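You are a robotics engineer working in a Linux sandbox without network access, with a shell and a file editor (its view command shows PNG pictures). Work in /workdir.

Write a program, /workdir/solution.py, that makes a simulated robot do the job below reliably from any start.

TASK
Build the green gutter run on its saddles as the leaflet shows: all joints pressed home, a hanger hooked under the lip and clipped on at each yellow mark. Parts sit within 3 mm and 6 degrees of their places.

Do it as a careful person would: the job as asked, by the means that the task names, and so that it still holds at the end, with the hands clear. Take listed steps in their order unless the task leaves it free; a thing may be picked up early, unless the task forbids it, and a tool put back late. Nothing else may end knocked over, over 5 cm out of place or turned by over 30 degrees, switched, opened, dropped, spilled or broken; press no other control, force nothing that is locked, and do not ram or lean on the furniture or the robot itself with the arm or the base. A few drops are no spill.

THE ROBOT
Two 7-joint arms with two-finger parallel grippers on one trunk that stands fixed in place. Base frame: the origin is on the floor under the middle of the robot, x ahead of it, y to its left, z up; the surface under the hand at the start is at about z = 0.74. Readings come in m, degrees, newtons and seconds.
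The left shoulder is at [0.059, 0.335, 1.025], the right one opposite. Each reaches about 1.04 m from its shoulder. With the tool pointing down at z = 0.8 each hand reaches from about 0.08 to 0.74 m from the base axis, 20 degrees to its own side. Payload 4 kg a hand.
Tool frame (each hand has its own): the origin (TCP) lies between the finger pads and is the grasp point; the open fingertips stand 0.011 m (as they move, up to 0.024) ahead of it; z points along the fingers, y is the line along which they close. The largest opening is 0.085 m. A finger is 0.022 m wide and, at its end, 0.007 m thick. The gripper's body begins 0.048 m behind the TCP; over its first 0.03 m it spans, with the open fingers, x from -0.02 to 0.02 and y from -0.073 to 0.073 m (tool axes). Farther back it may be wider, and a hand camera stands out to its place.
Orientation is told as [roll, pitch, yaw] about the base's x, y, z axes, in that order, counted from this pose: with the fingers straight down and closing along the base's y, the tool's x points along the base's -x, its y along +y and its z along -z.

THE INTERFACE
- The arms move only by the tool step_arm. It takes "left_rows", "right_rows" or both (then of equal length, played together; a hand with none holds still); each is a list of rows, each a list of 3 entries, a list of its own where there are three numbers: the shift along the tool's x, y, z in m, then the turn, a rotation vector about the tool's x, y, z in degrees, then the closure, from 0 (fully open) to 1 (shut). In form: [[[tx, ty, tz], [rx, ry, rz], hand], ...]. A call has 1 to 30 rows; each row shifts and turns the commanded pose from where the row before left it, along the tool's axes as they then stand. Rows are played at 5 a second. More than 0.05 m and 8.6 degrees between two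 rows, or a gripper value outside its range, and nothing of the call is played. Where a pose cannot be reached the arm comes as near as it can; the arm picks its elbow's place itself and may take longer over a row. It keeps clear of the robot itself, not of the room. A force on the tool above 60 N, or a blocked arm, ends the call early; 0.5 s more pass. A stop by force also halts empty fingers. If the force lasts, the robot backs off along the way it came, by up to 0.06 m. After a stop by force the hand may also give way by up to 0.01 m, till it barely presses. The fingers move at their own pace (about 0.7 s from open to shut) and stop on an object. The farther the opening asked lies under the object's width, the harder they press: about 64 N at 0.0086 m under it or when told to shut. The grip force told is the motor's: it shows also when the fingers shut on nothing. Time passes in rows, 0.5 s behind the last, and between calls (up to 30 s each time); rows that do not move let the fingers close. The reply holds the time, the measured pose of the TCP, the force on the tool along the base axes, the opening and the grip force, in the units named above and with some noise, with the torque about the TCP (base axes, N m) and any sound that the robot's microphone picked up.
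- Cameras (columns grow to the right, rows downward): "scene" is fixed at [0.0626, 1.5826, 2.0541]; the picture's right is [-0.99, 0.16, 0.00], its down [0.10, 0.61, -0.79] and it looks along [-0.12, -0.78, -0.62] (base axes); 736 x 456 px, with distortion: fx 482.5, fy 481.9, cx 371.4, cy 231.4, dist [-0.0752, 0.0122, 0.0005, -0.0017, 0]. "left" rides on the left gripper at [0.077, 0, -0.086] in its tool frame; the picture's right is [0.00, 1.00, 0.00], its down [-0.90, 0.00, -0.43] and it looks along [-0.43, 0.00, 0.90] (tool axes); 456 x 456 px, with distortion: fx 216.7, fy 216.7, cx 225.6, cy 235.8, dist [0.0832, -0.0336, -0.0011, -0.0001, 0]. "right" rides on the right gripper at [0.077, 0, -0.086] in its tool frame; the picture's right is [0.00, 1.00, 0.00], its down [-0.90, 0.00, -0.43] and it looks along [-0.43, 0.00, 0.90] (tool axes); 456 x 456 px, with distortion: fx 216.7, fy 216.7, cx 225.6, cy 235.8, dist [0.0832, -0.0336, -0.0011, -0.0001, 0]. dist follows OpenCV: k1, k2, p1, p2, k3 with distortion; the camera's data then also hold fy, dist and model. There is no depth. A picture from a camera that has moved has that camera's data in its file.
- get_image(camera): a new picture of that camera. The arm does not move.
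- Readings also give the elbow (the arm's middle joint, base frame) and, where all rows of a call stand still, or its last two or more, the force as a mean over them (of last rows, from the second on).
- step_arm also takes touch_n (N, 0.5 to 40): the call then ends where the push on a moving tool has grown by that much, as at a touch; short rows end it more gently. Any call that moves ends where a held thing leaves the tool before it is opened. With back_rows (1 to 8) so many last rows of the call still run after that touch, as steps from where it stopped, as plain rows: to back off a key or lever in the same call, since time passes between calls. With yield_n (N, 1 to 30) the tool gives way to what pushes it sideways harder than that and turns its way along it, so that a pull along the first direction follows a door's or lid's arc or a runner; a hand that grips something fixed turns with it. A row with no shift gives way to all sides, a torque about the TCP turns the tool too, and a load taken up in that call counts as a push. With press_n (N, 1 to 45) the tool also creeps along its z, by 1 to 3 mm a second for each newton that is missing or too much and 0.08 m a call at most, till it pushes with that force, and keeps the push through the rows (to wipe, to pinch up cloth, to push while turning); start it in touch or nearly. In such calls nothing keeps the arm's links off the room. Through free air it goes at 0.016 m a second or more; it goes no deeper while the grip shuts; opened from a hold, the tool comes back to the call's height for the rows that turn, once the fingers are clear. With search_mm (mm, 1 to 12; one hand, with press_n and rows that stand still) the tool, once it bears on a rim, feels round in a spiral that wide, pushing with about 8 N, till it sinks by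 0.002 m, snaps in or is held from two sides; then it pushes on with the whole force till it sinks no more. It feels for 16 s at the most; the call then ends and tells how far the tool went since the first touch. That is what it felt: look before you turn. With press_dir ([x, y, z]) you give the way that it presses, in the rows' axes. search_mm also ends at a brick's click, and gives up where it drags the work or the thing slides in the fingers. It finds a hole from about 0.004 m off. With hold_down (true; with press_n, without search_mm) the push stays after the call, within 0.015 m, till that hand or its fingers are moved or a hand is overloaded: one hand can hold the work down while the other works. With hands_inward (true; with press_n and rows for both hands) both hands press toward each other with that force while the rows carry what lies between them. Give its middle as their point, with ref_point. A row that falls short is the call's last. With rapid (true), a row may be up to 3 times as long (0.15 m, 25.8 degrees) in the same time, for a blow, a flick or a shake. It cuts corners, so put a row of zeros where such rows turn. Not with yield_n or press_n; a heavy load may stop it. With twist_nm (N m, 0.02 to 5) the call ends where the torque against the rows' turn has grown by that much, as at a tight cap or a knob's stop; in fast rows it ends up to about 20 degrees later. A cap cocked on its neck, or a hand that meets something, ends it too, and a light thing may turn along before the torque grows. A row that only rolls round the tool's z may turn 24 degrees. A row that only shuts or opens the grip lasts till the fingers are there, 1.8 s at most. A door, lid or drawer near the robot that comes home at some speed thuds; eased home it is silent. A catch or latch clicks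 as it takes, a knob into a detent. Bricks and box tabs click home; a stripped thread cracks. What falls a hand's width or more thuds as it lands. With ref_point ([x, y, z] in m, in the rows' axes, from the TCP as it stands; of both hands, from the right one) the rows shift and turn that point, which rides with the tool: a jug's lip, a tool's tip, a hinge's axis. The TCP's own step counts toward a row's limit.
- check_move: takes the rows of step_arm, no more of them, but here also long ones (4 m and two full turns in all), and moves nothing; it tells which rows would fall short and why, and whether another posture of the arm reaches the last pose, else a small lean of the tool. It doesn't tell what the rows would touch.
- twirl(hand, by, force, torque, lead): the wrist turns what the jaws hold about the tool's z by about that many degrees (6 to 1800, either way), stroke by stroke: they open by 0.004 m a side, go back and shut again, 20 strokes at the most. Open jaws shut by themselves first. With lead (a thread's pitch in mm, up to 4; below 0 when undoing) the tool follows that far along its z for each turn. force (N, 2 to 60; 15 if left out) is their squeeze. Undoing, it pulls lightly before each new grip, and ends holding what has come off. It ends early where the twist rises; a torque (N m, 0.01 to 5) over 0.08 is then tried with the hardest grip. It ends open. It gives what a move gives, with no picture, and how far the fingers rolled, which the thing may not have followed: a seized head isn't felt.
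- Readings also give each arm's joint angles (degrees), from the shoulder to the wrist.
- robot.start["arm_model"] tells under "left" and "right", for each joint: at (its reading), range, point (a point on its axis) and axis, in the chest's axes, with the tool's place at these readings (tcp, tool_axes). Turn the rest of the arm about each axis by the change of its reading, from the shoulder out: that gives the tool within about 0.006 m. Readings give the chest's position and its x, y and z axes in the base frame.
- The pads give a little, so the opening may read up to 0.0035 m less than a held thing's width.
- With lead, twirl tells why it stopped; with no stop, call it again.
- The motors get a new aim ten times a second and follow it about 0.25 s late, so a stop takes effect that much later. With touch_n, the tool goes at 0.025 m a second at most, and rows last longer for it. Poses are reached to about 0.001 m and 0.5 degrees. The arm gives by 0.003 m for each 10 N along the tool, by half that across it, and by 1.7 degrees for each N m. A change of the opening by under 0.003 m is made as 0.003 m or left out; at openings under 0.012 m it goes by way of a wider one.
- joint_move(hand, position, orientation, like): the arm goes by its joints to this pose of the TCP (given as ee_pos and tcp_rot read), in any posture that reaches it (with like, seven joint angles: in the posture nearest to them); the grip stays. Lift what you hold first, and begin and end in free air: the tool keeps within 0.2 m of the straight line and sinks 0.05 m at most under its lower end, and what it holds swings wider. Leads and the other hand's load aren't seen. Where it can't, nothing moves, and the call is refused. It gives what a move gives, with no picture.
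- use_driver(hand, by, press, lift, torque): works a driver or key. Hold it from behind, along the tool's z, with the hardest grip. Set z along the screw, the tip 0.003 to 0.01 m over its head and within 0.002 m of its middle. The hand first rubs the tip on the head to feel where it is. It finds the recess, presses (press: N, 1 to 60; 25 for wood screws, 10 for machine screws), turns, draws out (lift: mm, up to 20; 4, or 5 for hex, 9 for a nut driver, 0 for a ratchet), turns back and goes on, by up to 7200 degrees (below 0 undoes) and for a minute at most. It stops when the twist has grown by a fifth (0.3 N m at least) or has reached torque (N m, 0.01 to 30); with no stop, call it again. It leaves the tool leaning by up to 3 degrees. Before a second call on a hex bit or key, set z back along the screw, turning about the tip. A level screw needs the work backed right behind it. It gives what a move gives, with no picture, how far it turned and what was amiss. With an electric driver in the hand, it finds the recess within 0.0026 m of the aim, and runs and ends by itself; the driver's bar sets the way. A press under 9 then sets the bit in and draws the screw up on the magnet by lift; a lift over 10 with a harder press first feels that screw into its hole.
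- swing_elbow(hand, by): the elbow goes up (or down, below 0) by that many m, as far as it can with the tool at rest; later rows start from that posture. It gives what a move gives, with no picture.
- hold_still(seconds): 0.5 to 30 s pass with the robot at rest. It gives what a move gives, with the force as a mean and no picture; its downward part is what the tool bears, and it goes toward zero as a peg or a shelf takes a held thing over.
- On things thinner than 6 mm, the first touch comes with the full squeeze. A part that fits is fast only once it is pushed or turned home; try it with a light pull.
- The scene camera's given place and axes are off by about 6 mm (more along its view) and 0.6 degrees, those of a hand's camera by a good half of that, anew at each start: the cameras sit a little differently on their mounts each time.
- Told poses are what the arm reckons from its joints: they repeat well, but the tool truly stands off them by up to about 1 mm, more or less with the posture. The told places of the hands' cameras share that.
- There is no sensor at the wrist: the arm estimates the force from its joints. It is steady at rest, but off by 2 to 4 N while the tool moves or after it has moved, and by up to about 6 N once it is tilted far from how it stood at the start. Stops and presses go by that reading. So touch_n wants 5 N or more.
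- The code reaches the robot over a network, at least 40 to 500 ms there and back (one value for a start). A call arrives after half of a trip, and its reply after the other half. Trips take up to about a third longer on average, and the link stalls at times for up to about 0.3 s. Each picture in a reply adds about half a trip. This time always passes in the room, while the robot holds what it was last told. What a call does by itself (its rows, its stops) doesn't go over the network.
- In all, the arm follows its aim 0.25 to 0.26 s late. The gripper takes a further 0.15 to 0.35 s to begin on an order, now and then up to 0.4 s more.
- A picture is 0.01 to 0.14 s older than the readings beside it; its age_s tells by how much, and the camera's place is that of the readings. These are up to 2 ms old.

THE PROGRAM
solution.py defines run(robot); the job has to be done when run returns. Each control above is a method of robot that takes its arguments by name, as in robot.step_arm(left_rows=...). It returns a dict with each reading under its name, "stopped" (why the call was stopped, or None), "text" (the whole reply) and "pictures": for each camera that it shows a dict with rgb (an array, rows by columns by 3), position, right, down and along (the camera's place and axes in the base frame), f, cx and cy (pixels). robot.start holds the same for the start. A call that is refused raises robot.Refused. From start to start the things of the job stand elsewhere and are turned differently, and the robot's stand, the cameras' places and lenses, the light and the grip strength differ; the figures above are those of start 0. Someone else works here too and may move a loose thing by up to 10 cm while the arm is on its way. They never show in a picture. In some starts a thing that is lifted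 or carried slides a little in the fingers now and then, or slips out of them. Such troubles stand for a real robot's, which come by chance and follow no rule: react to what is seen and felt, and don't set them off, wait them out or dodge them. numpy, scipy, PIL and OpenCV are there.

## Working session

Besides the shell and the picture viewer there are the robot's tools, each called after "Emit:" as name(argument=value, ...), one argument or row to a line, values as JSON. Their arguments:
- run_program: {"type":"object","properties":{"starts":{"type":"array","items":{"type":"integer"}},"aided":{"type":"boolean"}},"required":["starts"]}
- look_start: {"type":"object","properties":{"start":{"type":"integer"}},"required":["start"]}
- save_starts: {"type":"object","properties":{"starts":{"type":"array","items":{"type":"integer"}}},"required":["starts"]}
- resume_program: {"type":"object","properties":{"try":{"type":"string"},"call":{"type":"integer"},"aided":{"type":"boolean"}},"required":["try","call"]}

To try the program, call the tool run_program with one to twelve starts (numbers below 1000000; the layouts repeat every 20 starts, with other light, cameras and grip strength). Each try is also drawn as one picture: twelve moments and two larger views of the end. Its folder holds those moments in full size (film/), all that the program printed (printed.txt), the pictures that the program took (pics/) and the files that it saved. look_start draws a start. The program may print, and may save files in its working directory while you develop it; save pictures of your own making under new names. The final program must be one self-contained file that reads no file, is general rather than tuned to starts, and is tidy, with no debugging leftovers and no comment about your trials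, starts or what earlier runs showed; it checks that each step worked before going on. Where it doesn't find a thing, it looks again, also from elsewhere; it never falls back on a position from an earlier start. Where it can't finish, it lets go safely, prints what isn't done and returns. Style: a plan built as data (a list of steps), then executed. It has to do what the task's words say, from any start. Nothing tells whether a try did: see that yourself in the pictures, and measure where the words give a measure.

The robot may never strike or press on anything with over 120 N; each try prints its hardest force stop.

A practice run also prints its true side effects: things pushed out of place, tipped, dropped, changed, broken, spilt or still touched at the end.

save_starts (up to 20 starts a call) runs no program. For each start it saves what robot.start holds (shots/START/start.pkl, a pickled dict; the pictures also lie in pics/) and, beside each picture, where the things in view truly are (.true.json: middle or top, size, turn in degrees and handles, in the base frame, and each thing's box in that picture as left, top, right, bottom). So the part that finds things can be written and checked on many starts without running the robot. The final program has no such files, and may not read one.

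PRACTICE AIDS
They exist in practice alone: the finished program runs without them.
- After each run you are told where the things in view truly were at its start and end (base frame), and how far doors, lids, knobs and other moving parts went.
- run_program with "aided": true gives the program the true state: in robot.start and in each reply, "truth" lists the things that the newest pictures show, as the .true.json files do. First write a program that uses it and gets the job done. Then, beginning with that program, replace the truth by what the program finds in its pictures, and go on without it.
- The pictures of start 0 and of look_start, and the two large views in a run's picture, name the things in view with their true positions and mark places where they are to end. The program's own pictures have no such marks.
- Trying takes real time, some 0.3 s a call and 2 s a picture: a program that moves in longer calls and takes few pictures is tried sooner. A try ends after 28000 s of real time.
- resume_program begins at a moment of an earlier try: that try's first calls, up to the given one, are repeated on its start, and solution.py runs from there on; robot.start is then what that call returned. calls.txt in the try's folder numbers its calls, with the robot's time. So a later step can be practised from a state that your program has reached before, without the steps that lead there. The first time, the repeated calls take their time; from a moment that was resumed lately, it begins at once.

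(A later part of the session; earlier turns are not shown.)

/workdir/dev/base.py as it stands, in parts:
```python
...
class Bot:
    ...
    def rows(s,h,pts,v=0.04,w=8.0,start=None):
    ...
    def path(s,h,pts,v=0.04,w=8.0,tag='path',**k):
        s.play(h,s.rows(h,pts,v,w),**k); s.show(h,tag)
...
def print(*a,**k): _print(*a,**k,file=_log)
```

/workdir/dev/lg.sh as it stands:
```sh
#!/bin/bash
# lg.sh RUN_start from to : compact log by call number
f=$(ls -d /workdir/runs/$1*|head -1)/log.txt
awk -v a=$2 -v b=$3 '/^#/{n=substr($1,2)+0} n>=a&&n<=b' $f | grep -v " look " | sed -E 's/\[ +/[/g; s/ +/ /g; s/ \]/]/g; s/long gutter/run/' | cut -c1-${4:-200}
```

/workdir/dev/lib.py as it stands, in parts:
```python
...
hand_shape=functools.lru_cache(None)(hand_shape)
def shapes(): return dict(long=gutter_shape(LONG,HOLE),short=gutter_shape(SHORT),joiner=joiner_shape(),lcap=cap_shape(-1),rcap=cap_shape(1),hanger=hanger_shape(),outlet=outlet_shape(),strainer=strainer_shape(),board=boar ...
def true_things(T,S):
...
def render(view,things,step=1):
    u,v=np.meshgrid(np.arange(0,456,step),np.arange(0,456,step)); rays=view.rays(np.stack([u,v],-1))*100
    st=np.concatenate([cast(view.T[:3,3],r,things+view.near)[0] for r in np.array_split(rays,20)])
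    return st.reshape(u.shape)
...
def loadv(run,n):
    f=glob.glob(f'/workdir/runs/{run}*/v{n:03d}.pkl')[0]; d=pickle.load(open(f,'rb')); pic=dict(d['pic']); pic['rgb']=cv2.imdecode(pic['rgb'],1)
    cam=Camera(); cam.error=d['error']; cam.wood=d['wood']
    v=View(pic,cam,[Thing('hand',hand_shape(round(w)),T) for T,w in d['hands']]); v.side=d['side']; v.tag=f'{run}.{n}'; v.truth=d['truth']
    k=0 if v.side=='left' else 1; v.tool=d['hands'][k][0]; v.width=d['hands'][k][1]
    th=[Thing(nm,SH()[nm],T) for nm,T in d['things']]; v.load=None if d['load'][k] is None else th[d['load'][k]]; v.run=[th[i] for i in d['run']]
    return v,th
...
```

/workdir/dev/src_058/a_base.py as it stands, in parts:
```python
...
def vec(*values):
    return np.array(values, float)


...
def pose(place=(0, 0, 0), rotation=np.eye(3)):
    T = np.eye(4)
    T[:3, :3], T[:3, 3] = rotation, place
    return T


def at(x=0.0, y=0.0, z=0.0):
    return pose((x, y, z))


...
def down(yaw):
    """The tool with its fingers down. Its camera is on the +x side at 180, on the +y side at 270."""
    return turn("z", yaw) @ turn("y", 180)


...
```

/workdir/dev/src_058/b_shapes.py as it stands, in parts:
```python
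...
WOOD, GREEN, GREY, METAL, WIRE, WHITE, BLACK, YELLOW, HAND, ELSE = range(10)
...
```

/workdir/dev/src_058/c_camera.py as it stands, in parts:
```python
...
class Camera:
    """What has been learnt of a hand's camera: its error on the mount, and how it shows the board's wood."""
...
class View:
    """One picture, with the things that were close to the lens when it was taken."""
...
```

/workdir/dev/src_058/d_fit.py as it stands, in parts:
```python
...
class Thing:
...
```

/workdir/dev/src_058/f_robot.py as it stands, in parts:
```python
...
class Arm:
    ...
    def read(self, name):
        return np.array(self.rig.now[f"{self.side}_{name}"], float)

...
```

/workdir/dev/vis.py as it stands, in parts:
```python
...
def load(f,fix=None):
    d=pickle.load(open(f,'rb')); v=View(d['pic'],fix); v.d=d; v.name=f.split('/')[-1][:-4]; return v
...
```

```bash
cd /workdir; ls shots | tr '\n' ' '; cat > dev/woods.py <<'E'
exec(open('/workdir/dev/lib.py').read())
S=shapes(); rows=[]
for f in sorted(glob.glob('shots/*/start.pkl'),key=lambda f:int(f.split('/')[1])):
    st=pickle.load(open(f,'rb')); d=os.path.dirname(f); import json
    T=[]
    for c in ('scene','left','right'):
        j=json.load(open(f'{d}/pics/000_{c}.true.json')); j=j if isinstance(j,list) else j.get('things',j.get('truth'))
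        T+=[t for t in j if not any(t['name']==u['name'] and t['centre']==u['centre'] for u in T)]
    th=true_things(T,S); L=[t for t in th if t.name=='long'][0]; th.append(Thing('board',S['board'],at(round(L.T[0,3]/10)*10,L.T[1,3],788)))
    for side in ('left','right'):
        tool=pose(1000*np.array(st[side+'_ee_pos']),Rot.from_euler('xyz',st[side+'_tcp_rot'],degrees=True).as_matrix())@down(0)
        v=View(st['pictures'][side],Camera(),[Thing('hand',hand_shape(85),tool)])
        r=render(v,th,4); t=v.raw_tones[::4,::4]
        m=lambda k:(lambda e:np.median(t[e],0) if e.sum()>20 else np.full(3,np.nan))(cv2.erode(np.uint8(r==k),np.ones((3,3)))>0)
        rows.append((int(d.split('/')[1]),side,(r==WOOD).mean(),m(WOOD),m(HAND),m(GREY),m(GREEN),v.camera.wood))
pickle.dump(rows,open('/tmp/woods.pkl','wb'))
W,H,G,N,C=(np.array([r[k] for r in rows]) for k in (3,4,5,6,7)); a=np.array([r[2] for r in rows])
q=lambda x:np.nanpercentile(x,[0,5,50,95,100],axis=0).T
print('share',q(a));print('wood',q(W));print('hand-wood',q(H-W));print('grey-wood',q(G-W));print('green-wood',q(N-W));print('est-wood',q(C-W))
for r in rows:
    if abs(r[7][1]-r[3][1])>0.08: print(r[0],r[1],round(r[2],2),r[3],r[7])
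E
python3 dev/woods.py
```

```text
0 1 10 100 101 102 103 104 105 106 107 108 109 11 110 111 112 113 114 115 116 117 118 119 12 120 121 122 123 124 125 126 127 128 129 13 130 131 132 133 134 135 136 137 138 139 14 15 16 17 18 19 2 3 4 5 6 7 8 9 share [0.13 0.14 0.19 0.27 0.31]
wood [[4.59 4.72 4.88 5.12 5.16]
 [0.27 0.41 0.52 0.62 0.73]
 [0.01 0.03 0.05 0.07 0.09]]
hand-wood [[-1.38 -1.3  -1.17 -1.02 -0.89]
 [-0.62 -0.59 -0.51 -0.45 -0.42]
 [-0.1  -0.09 -0.08 -0.08 -0.07]]
grey-wood [[-0.67 -0.55 -0.37 -0.29 -0.24]
 [-0.65 -0.6  -0.53 -0.49 -0.48]
 [-0.1  -0.1  -0.09 -0.09 -0.08]]
green-wood [[-1.08 -0.94 -0.78 -0.61 -0.53]
 [-0.62 -0.61 -0.54 -0.42 -0.33]
 [ 0.04  0.12  0.22  0.25  0.28]]
est-wood [[-0.01 -0.01  0.    0.02  0.03]
 [-0.03 -0.02 -0.01 -0.    0.  ]
 [-0.   -0.   -0.   -0.    0.  ]]
```

```bash
cd /workdir; cat > /tmp/a.py <<'E'
exec(open('/workdir/dev/lib.py').read())
def est(v):
    rows,cols=v.rgb.shape[:2]
    tone=np.median(v.raw_tones[-rows//9:,cols//3:-cols//3],axis=(0,1))+vec(1.15,0.51,0.08); t0=tone
    tones=v.raw_tones.reshape(-1,3); tones=tones[tones[:,0]>tone[0]-0.7]
    for reach in (0.15,0.1,0.1):
        like=tones[np.hypot(tones[:,1]-tone[1],3*(tones[:,2]-tone[2]))<reach]
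        if len(like)>500: tone=np.median(like,axis=0)
    return t0,tone
rows=pickle.load(open('/tmp/woods.pkl','rb')); E=[];E0=[]
for r in rows:
    st=pickle.load(open(f'shots/{r[0]}/start.pkl','rb')); v=View(st['pictures'][r[1]],Camera()); a,b=est(v); E.append(b-r[3]); E0.append(a-r[3])
q=lambda x:np.nanpercentile(x,[0,5,50,95,100],axis=0).T
print(q(E0));print(q(E))
for d in sorted(glob.glob('runs/05[3-9]_*')):
    out=[]
    for n in (4,5):
        try: v,th=loadv(d[5:],n)
        except Exception as e: continue
        out.append((est(v)[1]-v.camera.wood).round(2))
    print(d,*out)
E
python3 /tmp/a.py
```

```text
[[-0.31 -0.22 -0.1   0.08  1.22]
 [-0.14 -0.11 -0.01  0.06  0.11]
 [-0.02 -0.02 -0.01  0.    0.01]]
[[-0.01 -0.01  0.    0.02  1.22]
 [-0.03 -0.01 -0.01 -0.    0.11]
 [-0.   -0.   -0.   -0.    0.01]]
runs/053_start3 [0. 0. 0.] [-0.  0.  0.]
runs/053_start4 [0. 0. 0.] [ 0. -0.  0.]
runs/053_start5 [0. 0. 0.] [0. 0. 0.]
runs/053_start6 [0. 0. 0.] [ 0. -0.  0.]
runs/054_start4
runs/055_start12 [0. 0. 0.] [0. 0. 0.]
runs/055_start14 [0. 0. 0.] [ 0. -0. -0.]
runs/055_start15 [ 0.  0. -0.] [0. 0. 0.]
runs/055_start8 [0. 0. 0.] [0. 0. 0.]
runs/056_start14
runs/057_start12 [0. 0. 0.] [0. 0. 0.]
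runs/057_start15 [ 0.  0. -0.] [ 0.  0. -0.]
runs/057_start16 [0. 0. 0.] [ 0. -0. -0.]
runs/057_start8 [0. 0. 0.] [0. 0. 0.]
runs/058_start16
runs/059_start12 [0. 0. 0.] [0. 0. 0.]
runs/059_start17 [0. 0. 0.] [-0.  0.  0.]
runs/059_start18 [0. 0. 0.] [0. 0. 0.]
runs/059_start19 [0.11 0.38 0.06] [-0.  0.  0.]
```

```bash
cd /workdir; dev/lg.sh 059_start12 329 450 190
```

```text
#329 [594] L[18.3 160. 139.2][0.2 0.6 179.9] F[0 1 -1] w14.8 d0.6 R[19.7 -354.9 138.5][-0.1 1.3 179.9] F[-1 2 -2] w14.8 d0.9 
=== set the run in its place on the saddles (state 329)
--- centre_run [] real 898
--- inspect [] real 898
#330 [597] L[-115.6 150.8 167.5][0.2 -25.2 180.3] F[-1 -2 1] w14.8 d0.7 R[-114.4 -198.5 168.7][0.2 -24.8 179.7] F[1 -2 1] w14.8 d0.9 
#333 [600] L[-33.4 60.7 200.1][0.1 -0.3 180.1] F[0 1 0] w14.8 d1.0 R[-32.4 -339.4 201.][0.4 0.2 179.9] F[0 1 0] w14.8 d0.9 
 fit 0.99 n904 board [-69. -98.9 -19.8] [0. -0. 0.1] moved[0.9 0.1 -0.] 
 fit 0.51 n1054 run [3.6 -1.1 44.4] [0. -0. -0.1] moved[1.6 0.8 -0.] err[0.6 0.9 -0.6] y-90.0 t0
--- hold ['left'] real 906
#336 [604] L[-33.5 60.9 200.3][0.1 -0.4 180.2] F[0 1 0] w84.8 d0.8 
#337 [609] L[65.6 21. 107.6][-29.9 -0.3 270.] F[-1 1 -1] w84.8 d1.2 
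 fit 0.33 n185 run [4.3 -1.1 44.4] [0. -0. -0.2] moved[0.8 -0. 0.] err[1.3 0.9 -0.6] y-90.0 t0
#339 [611] L[65.7 21. 108.][-29.8 -0.4 270.] F[-2 0 -1] w17.6 d0.4 
#340 [612] L[66.1 23. 112.3][-29.8 0.2 270.1] F[-1 0 -2] w17.6 d1.1 
#341 [613] L[66.2 22.9 110.8][-30.3 0. 269.5] F[-1 0 -2] w17.6 d0.5 
#342 [616] L[66.1 -1. 69.7][-30.3 0.1 269.5] F[0 0 -1] w17.6 d0.3 
#343 [618] L[65.8 -1. 69.7][-30.3 0.1 269.6] F[-1 0 -1] w2.3 d0.4 
--- hold ['right'] real 919
#344 [619] R[-32.6 -338.9 200.8][0.4 0.1 179.9] F[0 1 0] w85.1 d0.4 
#345 [624] R[64.8 -323.5 113.2][15.1 0.3 269.9] F[-1 0 0] w85.1 d0.7 
 fit 0.53 n198 run [5. -0.4 44.4] [0. -0. -0.2] moved[0.7 0.7 -0.] err[2. 1.6 -0.6] y-90.0 t0
#347 [626] R[64.7 -323.6 113.2][15.1 0.3 269.8] F[-1 1 0] w18.4 d0.1 
#348 [627] R[65.7 -323.4 115.7][15.1 -0.1 269.6] F[0 1 -1] w18.4 d0.6 
#349 [630] R[66.1 -310.1 69.6][15.1 -0.1 269.6] F[-1 1 2] w18.4 d0.5 
#350 [631] R[66.2 -310.2 69.1][15.1 0. 270.] F[-1 2 1] w2.3 d0.7 
#351 [633] L[64. 0. 69.9][-30.3 -0.1 269.8] F[3 -1 2] w2.3 d1.0 R[64.3 -308.9 69.1][15. -0.1 270.] F[0 -3 -2] w2.3 d0.1 
#352 [635] L[63.5 0.2 69.9][-30.3 -0.2 270.] F[4 0 2] w2.3 d0.5 R[64.3 -308.7 69.1][15. -0. 270.3] F[0 -2 -1] w2.3 d0.3 
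#353 [636] L[62.4 0.4 68.3][-30.3 -0.2 270.] F[2 1 1] w18.0 d1.5 
#354 [638] R[64.2 -309.7 69.8][15. -0.1 270.3] F[1 -1 -1] w18.0 d1.0 
#355 [640] L[62.5 35.6 129.7][-30.3 -0.2 270.] F[0 0 0] w18.0 d0.7 
#356 [641] L[62.4 35.4 129.3][-30.3 -0.2 270.] F[0 0 -1] w85.1 d0.4 
#357 [643] R[64.6 -327. 137.5][15. -0.1 270.4] F[0 -1 -2] w18.0 d0.8 
#358 [645] R[64.7 -327.1 137.3][15. -0.1 270.4] F[0 -1 -3] w85.1 d0.9 
--- inspect [] real 965
#359 [650] L[-114. 151. 169.5][-0.4 -25.1 179.8] F[0 -2 1] w85.1 d1.8 R[-113. -198.7 168.][0.2 -24.8 180.1] F[0 -2 -1] w84.8 d0.8 
#362 [653] L[-31.8 61.1 201.4][0.2 0.1 179.9] F[0 0 0] w85.1 d0.8 R[-31.5 -338.9 200.1][-0.1 0.4 180.1] F[-1 0 -1] w84.8 d0.8 
 fit 0.99 n914 board [-68.9 -98.9 -19.8] [0. -0. 0.1] moved[0.1 -0. -0.] 
 fit 0.49 n941 run [1.7 -0.7 44.4] [0. -0. 0.3] moved[-0.3 -1.3 -0.] err[0.7 1.3 -0.6] y-90.0 t0
 fit 0.45 n994 run [1.7 -0.8 44.4] [0. -0. 0.3] moved[-0.3 13.7 -0.] err[0.7 1.2 -0.6] y-90.0 t0
 fit 0.18 n953 run [1.8 -25.8 44.4] [0. -0. 0.4] moved[-0.3 3.7 -0.] err[0.8 -23.8 -0.6] y-90.0 t0
 fit 0.18 n942 run [1.9 -42. 44.4] [0. -0. 0.4] moved[-0.2 2.4 -0.] err[0.9 -40. -0.6] y-90.0 t0
 fit 0.42 n925 run [1.7 -0.5 44.4] [0. -0. 0.3] moved[-0.3 -16. -0.] err[0.7 1.5 -0.6] y-90.0 t0
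 fit 0.49 n963 run [1.7 -0.4 44.5] [0.2 -0.1 0.3] moved[-1.6 -1. -2.8] err[0.7 1.6 -0.5] y-90.0 t0
 fit 0.54 n1070 run [1.3 -0.9 43.7] [0.2 0.6 0.3] moved[0.6 -1.4 -3.4] err[0.3 1.1 -1.3] y-90.0 t0
--- hold ['left'] real 979
#365 [665] L[63.3 22.1 108.7][-29.9 -0.1 270.5] F[1 1 0] w85.1 d0.1 
 fit 0.33 n186 run [2.4 -0.7 44.4] [0. -0. 0.2] moved[0.6 -0. 0.] err[1.4 1.3 -0.6] y-90.0 t0
#367 [667] L[63.6 21.9 109.2][-29.9 -0.2 270.5] F[1 1 1] w18.0 d0.6 
#368 [668] L[64.5 23.1 111.9][-29.9 -0.2 270.5] F[0 0 0] w18.0 d0.9 
#369 [670] L[64.2 23.6 111.5][-29.9 0.1 270.] F[0 1 0] w18.0 d0.3 
#370 [672] L[64.2 -0.4 70.1][-29.9 0.1 270.] F[0 0 0] w18.0 d0.4 
#371 [674] L[63.8 -0.3 69.8][-29.9 -0.3 270.] F[-1 0 0] w2.3 d0.4 
--- hold ['right'] real 995
#372 [678] R[65.2 -322. 113.3][15. 0.2 270.1] F[0 -2 -2] w85.1 d0.3 
 fit 0.56 n201 run [2.8 -0.1 44.4] [0. -0. 0.2] moved[0.4 0.6 -0.] err[1.8 1.9 -0.6] y-90.0 t0
#374 [680] R[65.3 -321.9 113.4][15. 0.2 270.1] F[0 -2 -2] w18.4 d0.2 
#375 [681] R[66.2 -322. 115.6][15. 0.2 270.1] F[-1 -2 -3] w18.4 d0.9 
#376 [682] R[65. -323. 116.9][15. -0.3 270.2] F[0 -2 -2] w18.4 d1.2 
#377 [685] R[65.7 -310.2 69.8][15. -0.2 270.3] F[1 -2 0] w18.4 d0.4 
#378 [687] R[65.6 -310.2 69.9][15. -0.1 270.2] F[1 -2 0] w2.3 d0.3 
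#379 [688] L[63.3 -0.1 70.][-29.9 -0.4 270.] F[2 -1 0] w2.3 d0.5 R[64.5 -310.1 70.1][15. -0.3 270.2] F[0 0 0] w2.3 d0.6 
#380 [689] L[63.2 -0.1 69.8][-29.9 -0.4 270.] F[0 0 0] w18.0 d0.4 
#381 [690] R[64.6 -310.1 69.9][15. -0.1 270.2] F[0 0 -1] w18.0 d0.6 
#382 [692] L[62.8 36.2 130.][-29.9 -0.4 270.] F[1 -1 0] w18.0 d1.6 
#383 [694] L[62.7 35.9 130.][-29.9 0.1 269.6] F[1 0 0] w85.1 d1.4 
#384 [696] R[63.8 -327.3 137.6][15. -0.1 270.2] F[0 0 -1] w18.0 d1.1 
#385 [697] R[63.6 -328.2 137.3][15. -0.1 270.2] F[0 0 -1] w85.1 d0.8 
--- inspect [] real 1036
#386 [702] L[-113.6 153. 168.2][-0.3 -25. 180.1] F[2 -2 -1] w85.1 d1.7 R[-114. -198.8 168.3][0.4 -24.8 180.1] F[1 -2 0] w85.1 d0.7 
#389 [705] L[-31.7 62.9 200.6][-0.1 0.1 179.7] F[2 0 0] w85.1 d1.6 R[-31.8 -338.9 200.7][0.2 0.1 180.1] F[-1 1 -1] w85.1 d0.4 
 fit 0.99 n916 board [-69. -98.9 -19.8] [0. -0. 0.1] moved[-0. -0. -0.] 
 fit 0.48 n937 run [1.5 -0.6 44.4] [0. 0. 0.3] moved[-0.5 -1.2 -0.] err[0.5 1.4 -0.6] y-90.0 t0
 fit 0.44 n991 run [1.5 -0.7 44.4] [0. 0. 0.3] moved[-0.5 13.7 0.] err[0.5 1.3 -0.6] y-90.0 t0
 fit 0.18 n950 run [1.5 -25.7 44.4] [0. 0. 0.3] moved[-0.5 3.7 -0.] err[0.5 -23.7 -0.6] y-90.0 t0
 fit 0.18 n940 run [1.7 -40.3 44.4] [0. 0. 0.3] moved[-0.4 4.1 0.] err[0.7 -38.3 -0.6] y-90.0 t0
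 fit 0.44 n918 run [1.5 -0.4 44.4] [0. 0. 0.3] moved[-0.4 -15.9 0.] err[0.5 1.6 -0.6] y-90.0 t0
 fit 0.47 n1036 run [1.7 -0.6 44.9] [0.1 0.3 0.2] moved[-1.7 -1.2 -2.3] err[0.7 1.4 -0.1] y-90.0 t0
 fit 0.54 n1089 run [1.1 -0.7 43.9] [0. 0.9 0.3] moved[0.4 -1.3 -3.2] err[0.1 1.3 -1.1] y-90.0 t0
--- hold ['left'] real 1051
!!! hold Trouble the left hand finds no hold on the run
!!! centre_run Trouble the left hand finds no hold on the run
--- recover [] real 1051
#392 [714] L[-30.5 63.9 200.4][-0.1 0.1 179.8] F[1 0 0] w85.1 d1.6 
#393 [714] R[-32. -338.5 200.9][0.1 0.1 180.1] F[-1 1 -1] w85.1 d0.0 
#394 [716] L[-30.6 63.9 200.3][-0.1 0.1 179.8] F[1 0 0] w85.1 d0.1 R[-32. -338.5 200.9][0.1 0.1 180.1] F[-1 1 -1] w84.8 d0.0 
--- centre_run [6] real 1057
--- inspect [] real 1057
#395 [718] L[-114.3 151.7 168.1][-0.6 -24.9 179.5] F[2 -1 0] w85.1 d0.5 R[-114.6 -197.6 168.2][0.2 -24.9 179.9] F[0 0 0] w85.1 d1.4 
#398 [722] L[-31.9 61.8 200.6][-0.2 0.3 179.7] F[1 0 1] w85.1 d0.5 R[-32.3 -338.5 200.7][0.1 0. 180.] F[-2 1 -2] w85.1 d0.7 
 fit 0.99 n913 board [-69. -99. -19.8] [0. -0. 0.1] moved[-0.1 -0.1 -0.] 
 fit 0.48 n967 run [1.6 -0.9 44.4] [0. 0. 0.3] moved[-0.4 -0.2 -0.] err[0.6 1.1 -0.6] y-90.0 t0
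 fit 0.44 n1021 run [1.6 -1. 44.4] [0. 0. 0.2] moved[-0.4 14.7 -0.] err[0.6 1. -0.6] y-90.0 t0
 fit 0.21 n984 run [1.7 -25.9 44.4] [0. 0. 0.3] moved[-0.3 4.8 0.] err[0.7 -23.9 -0.6] y-90.0 t0
 fit 0.21 n968 run [1.8 -45.1 44.4] [0. 0. 0.3] moved[-0.2 0.6 0.] err[0.8 -43.1 -0.6] y-90.0 t0
 fit 0.44 n949 run [1.6 -0.7 44.4] [0. 0. 0.2] moved[-0.3 -15. -0.] err[0.6 1.3 -0.6] y-90.0 t0
 fit 0.50 n1073 run [1.4 -1. 44.2] [0.1 0.4 0.2] moved[-1.9 -0.3 -3.1] err[0.4 1. -0.8] y-90.0 t0
 fit 0.54 n1091 run [1.1 -1.2 43.6] [0.1 0.8 0.2] moved[0.4 -0.5 -3.5] err[0.1 0.8 -1.4] y-90.0 t0
=== set the run in its place on the saddles (state 400)
--- centre_run [] real 1071
--- inspect [] real 1071
#401 [732] L[-114.1 152.1 167.9][-0.2 -24.8 179.6] F[1 0 0] w85.1 d0.8 R[-114.2 -198.1 167.7][0.2 -24.9 180.2] F[0 -1 1] w84.8 d0.8 
#404 [735] L[-32.4 61.9 200.5][-0.1 0. 179.7] F[0 0 0] w85.1 d0.7 R[-32. -338.2 200.5][0.2 -0.1 179.8] F[-1 1 -1] w84.8 d0.6 
 fit 0.99 n913 board [-69. -98.9 -19.8] [0. 0. 0.1] moved[-0. 0.1 -0.] 
 fit 0.50 n944 run [1.5 -0.7 44.4] [0. 0. 0.2] moved[-0.5 0.4 -0.] err[0.5 1.3 -0.6] y-90.0 t0
 fit 0.45 n1003 run [1.5 -0.8 44.4] [0. 0. 0.2] moved[-0.5 15.3 -0.] err[0.5 1.2 -0.6] y-90.0 t0
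 fit 0.18 n952 run [1.5 -27.3 44.4] [0. 0. 0.2] moved[-0.5 3.8 -0.] err[0.5 -25.3 -0.6] y-90.0 t0
 fit 0.17 n938 run [1.6 -42.9 44.4] [0. 0. 0.2] moved[-0.4 3.2 0.] err[0.6 -40.9 -0.6] y-90.0 t0
 fit 0.45 n922 run [1.5 -0.6 44.4] [0. 0. 0.2] moved[-0.5 -14.5 -0.] err[0.5 1.4 -0.6] y-90.0 t0
 fit 0.49 n1052 run [1.6 -0.9 44.8] [0.1 0.2 0.2] moved[-1.7 0.2 -2.5] err[0.6 1.1 -0.2] y-90.0 t0
 fit 0.54 n1094 run [0.8 -1. 43.4] [0. 1. 0.2] moved[0.2 0.1 -3.7] err[-0.2 1. -1.6] y-90.0 t0
--- hold ['left'] real 1089
#407 [748] L[62.5 21.8 108.][-30.3 0.3 269.9] F[0 0 0] w85.1 d1.0 
 fit 0.31 n187 run [2.3 -0.7 44.4] [0. 0. 0.1] moved[0.8 0. 0.] err[1.3 1.3 -0.6] y-90.0 t0
#409 [751] L[62.6 21.8 108.5][-30.3 0.2 269.9] F[0 0 0] w17.6 d0.5 
#410 [752] L[64.2 23.5 111.9][-30. -0.3 270.3] F[0 1 0] w17.6 d0.7 
#411 [753] L[64.1 23.6 111.4][-30. -0.3 270.3] F[0 1 0] w17.6 d0.2 
#412 [756] L[63.4 -0.5 69.][-29.9 0.2 269.9] F[0 0 0] w17.6 d1.0 
#413 [757] L[63.5 -0.4 69.3][-29.9 0.2 270.] F[0 0 1] w2.3 d0.7 
--- hold ['right'] real 1104
#414 [761] R[64. -321.3 113.1][15.3 0.1 270.1] F[-1 0 -1] w84.8 d1.2 
 fit 0.57 n195 run [2.4 0.2 44.4] [0. 0. 0.1] moved[0. 0.9 -0.] err[1.4 2.2 -0.6] y-90.0 t0
#416 [763] R[64.1 -321.2 113.6][15.2 0. 270.1] F[-1 0 -1] w17.6 d0.5 
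#417 [764] R[65.3 -322.3 116.6][14.7 0.1 270.1] F[-1 1 -2] w17.6 d0.8 
#418 [765] R[64.2 -322.1 116.3][15.1 -0.3 270.2] F[-1 0 -2] w17.6 d0.6 
#419 [768] R[64.8 -310.2 69.3][15. -0.1 270.2] F[-2 1 0] w17.6 d0.6 
#420 [770] R[64.8 -310.1 69.4][15. -0.1 270.2] F[-1 1 0] w2.3 d0.5 
#421 [771] L[63.5 -0.2 69.3][-29.9 0.2 269.9] F[-1 1 0] w2.3 d0.3 R[64.1 -310. 69.5][15. -0.2 270.1] F[1 -2 0] w2.3 d0.2 
#422 [772] L[63.5 -0.2 69.3][-30. 0.2 269.9] F[0 0 0] w18.0 d0.3 
#423 [773] R[63.7 -309.1 69.3][15. -0.1 270.1] F[0 0 1] w18.0 d0.8 
#424 [775] L[63.5 35.1 129.8][-29.9 0.1 270.] F[1 1 -2] w18.0 d0.4 
#425 [777] L[63.5 34.9 129.5][-30. 0.2 269.9] F[1 1 -2] w85.1 d0.5 
#426 [778] R[63.7 -327.2 136.6][15.1 -0.1 270.1] F[-1 1 -1] w18.0 d0.4 
#427 [780] R[63.7 -327.3 136.8][15. -0. 270.2] F[-1 0 -1] w85.1 d0.3 
--- inspect [] real 1144
#428 [785] L[-114.5 150.6 167.7][0.1 -25. 180.2] F[2 -2 0] w85.1 d0.9 R[-113.8 -199.5 168.5][0.3 -25.1 180.2] F[1 -1 0] w85.1 d1.1 
#431 [788] L[-32.3 60.6 200.6][0.2 0. 180.1] F[1 0 0] w85.1 d0.8 R[-32. -340.1 200.8][0. 0. 180.] F[-2 0 0] w85.1 d1.5 
 fit 0.99 n913 board [-69.1 -98.9 -19.8] [0. 0. 0.1] moved[-0.1 0. -0.] 
 fit 0.48 n940 run [1.2 0.5 44.4] [0. 0. 0.1] moved[-0.7 -0.1 -0.] err[1.2 0.5 -0.6] y-90.0 t0
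 fit 0.44 n993 run [1.2 0.4 44.4] [0. 0. 0.1] moved[-0.7 14.8 -0.] err[1.2 0.4 -0.6] y-90.0 t0
 fit 0.17 n963 run [1.2 -25.3 44.4] [0. 0. 0.1] moved[-0.7 4.2 -0.] err[1.2 -25.3 -0.6] y-90.0 t0
 fit 0.18 n947 run [1.3 -41. 44.4] [0. 0. 0.1] moved[-0.7 3.5 0.] err[1.3 -41. -0.6] y-90.0 t0
 fit 0.42 n920 run [1.2 0.7 44.4] [0. 0. 0.1] moved[-0.7 -14.8 -0.] err[1.2 0.7 -0.6] y-90.0 t0
 fit 0.49 n1088 run [1.2 0.5 44.4] [0.1 0.2 0.1] moved[-2.1 -0.1 -2.8] err[1.2 0.5 -0.6] y-90.0 t0
 fit 0.54 n1089 run [0.8 0.2 43.8] [0.1 0.8 0.1] moved[0.2 -0.3 -3.3] err[0.8 0.2 -1.2] y-90.0 t0
--- hold ['left'] real 1160
!!! hold Trouble the left hand finds no hold on the run
!!! centre_run Trouble the left hand finds no hold on the run
--- recover [] real 1160
#434 [797] L[-32.3 60.8 200.7][0.2 -0.1 180.1] F[1 0 0] w85.1 d0.2 
#435 [798] R[-32.4 -340.4 200.9][0. 0. 180.] F[0 0 0] w85.1 d0.9 
#436 [799] L[-32.3 60.7 200.7][0.2 -0.1 180.1] F[1 0 -1] w85.1 d0.1 R[-32.4 -340.3 201.][0. 0. 180.] F[0 0 0] w85.1 d0.1 
--- centre_run [6] real 1167
--- inspect [] real 1167
#437 [801] L[-114.9 150.6 168.][0.1 -25. 180.1] F[0 0 1] w85.1 d1.1 R[-113.7 -198.5 168.3][0.1 -25.2 179.9] F[1 -2 0] w85.1 d0.5 
#440 [805] L[-32.6 61. 201.1][0.1 0. 180.1] F[0 1 0] w85.1 d0.6 R[-32.1 -339.1 201.1][0.3 -0.2 180.2] F[-1 -1 -1] w85.1 d0.6 
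 fit 0.99 n915 board [-69.2 -98.7 -19.8] [0. 0. 0.1] moved[-0.1 0.2 -0.] 
 fit 0.47 n941 run [1.1 0.7 44.4] [0. 0. 0.2] moved[-0.7 0.4 -0.] err[1.1 0.7 -0.6] y-90.0 t0
 fit 0.43 n1002 run [1.1 0.6 44.4] [0. 0. 0.2] moved[-0.7 15.4 -0.] err[1.1 0.6 -0.6] y-90.0 t0
 fit 0.16 n971 run [1.2 -24.7 44.4] [0. 0. 0.2] moved[-0.7 5.1 -0.] err[1.2 -24.7 -0.6] y-90.0 t0
 fit 0.17 n950 run [1.2 -43.4 44.4] [0. 0. 0.2] moved[-0.6 1.4 0.] err[1.2 -43.4 -0.6] y-90.0 t0
 fit 0.42 n920 run [1.1 1. 44.4] [0. 0. 0.2] moved[-0.7 -14.3 -0.] err[1.1 1. -0.6] y-90.0 t0
 fit 0.50 n1114 run [1.1 0.6 44.5] [0.1 0.2 0.2] moved[-2. 0.4 -2.7] err[1.1 0.6 -0.5] y-90.0 t0
 fit 0.51 n1091 run [0.5 0.2 43.5] [0.1 1.2 0.2] moved[-0. -0.1 -3.6] err[0.5 0.2 -1.5] y-90.0 t0
=== set the run in its place on the saddles (state 442)
--- centre_run [] real 1181
--- inspect [] real 1181
#443 [814] L[-115.3 151.2 168.2][0. -24.7 180.1] F[1 -2 0] w85.1 d1.1 R[-113.9 -199. 167.8][0.2 -25.1 179.9] F[1 -1 1] w85.1 d0.6 
#446 [818] L[-33. 61. 200.3][0.1 0.1 179.9] F[1 1 0] w85.1 d1.0 R[-31.6 -338.6 201.2][0.2 -0.1 180.1] F[-1 0 0] w85.1 d0.5 
 fit 0.99 n915 board [-69.1 -99. -19.8] [0. 0. 0.1] moved[0. -0.3 -0.] 
 fit 0.50 n948 run [1.4 0.4 44.4] [0. 0. 0.2] moved[-0.5 -0.3 -0.] err[1.4 0.4 -0.6] y-90.0 t0
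 fit 0.45 n999 run [1.3 0.3 44.4] [0. 0. 0.2] moved[-0.5 14.6 -0.] err[1.3 0.3 -0.6] y-90.0 t0
 fit 0.18 n978 run [1.3 -24.8 44.4] [0. 0. 0.2] moved[-0.6 4.5 -0.] err[1.3 -24.8 -0.6] y-90.0 t0
 fit 0.19 n951 run [1.4 -41. 44.4] [0. 0. 0.1] moved[-0.5 3.3 -0.] err[1.4 -41. -0.6] y-90.0 t0
 fit 0.46 n929 run [1.4 0.7 44.4] [0. 0. 0.1] moved[-0.5 -15. -0.] err[1.4 0.7 -0.6] y-90.0 t0
 fit 0.49 n982 run [1.4 0.4 44.6] [0.2 0.1 0.1] moved[-1.7 -0.3 -2.6] err[1.4 0.4 -0.4] y-90.0 t0
 fit 0.53 n1090 run [1. 0.3 43.8] [0.1 0.6 0.1] moved[0.4 -0.4 -3.3] err[1. 0.3 -1.2] y-90.0 t0
```

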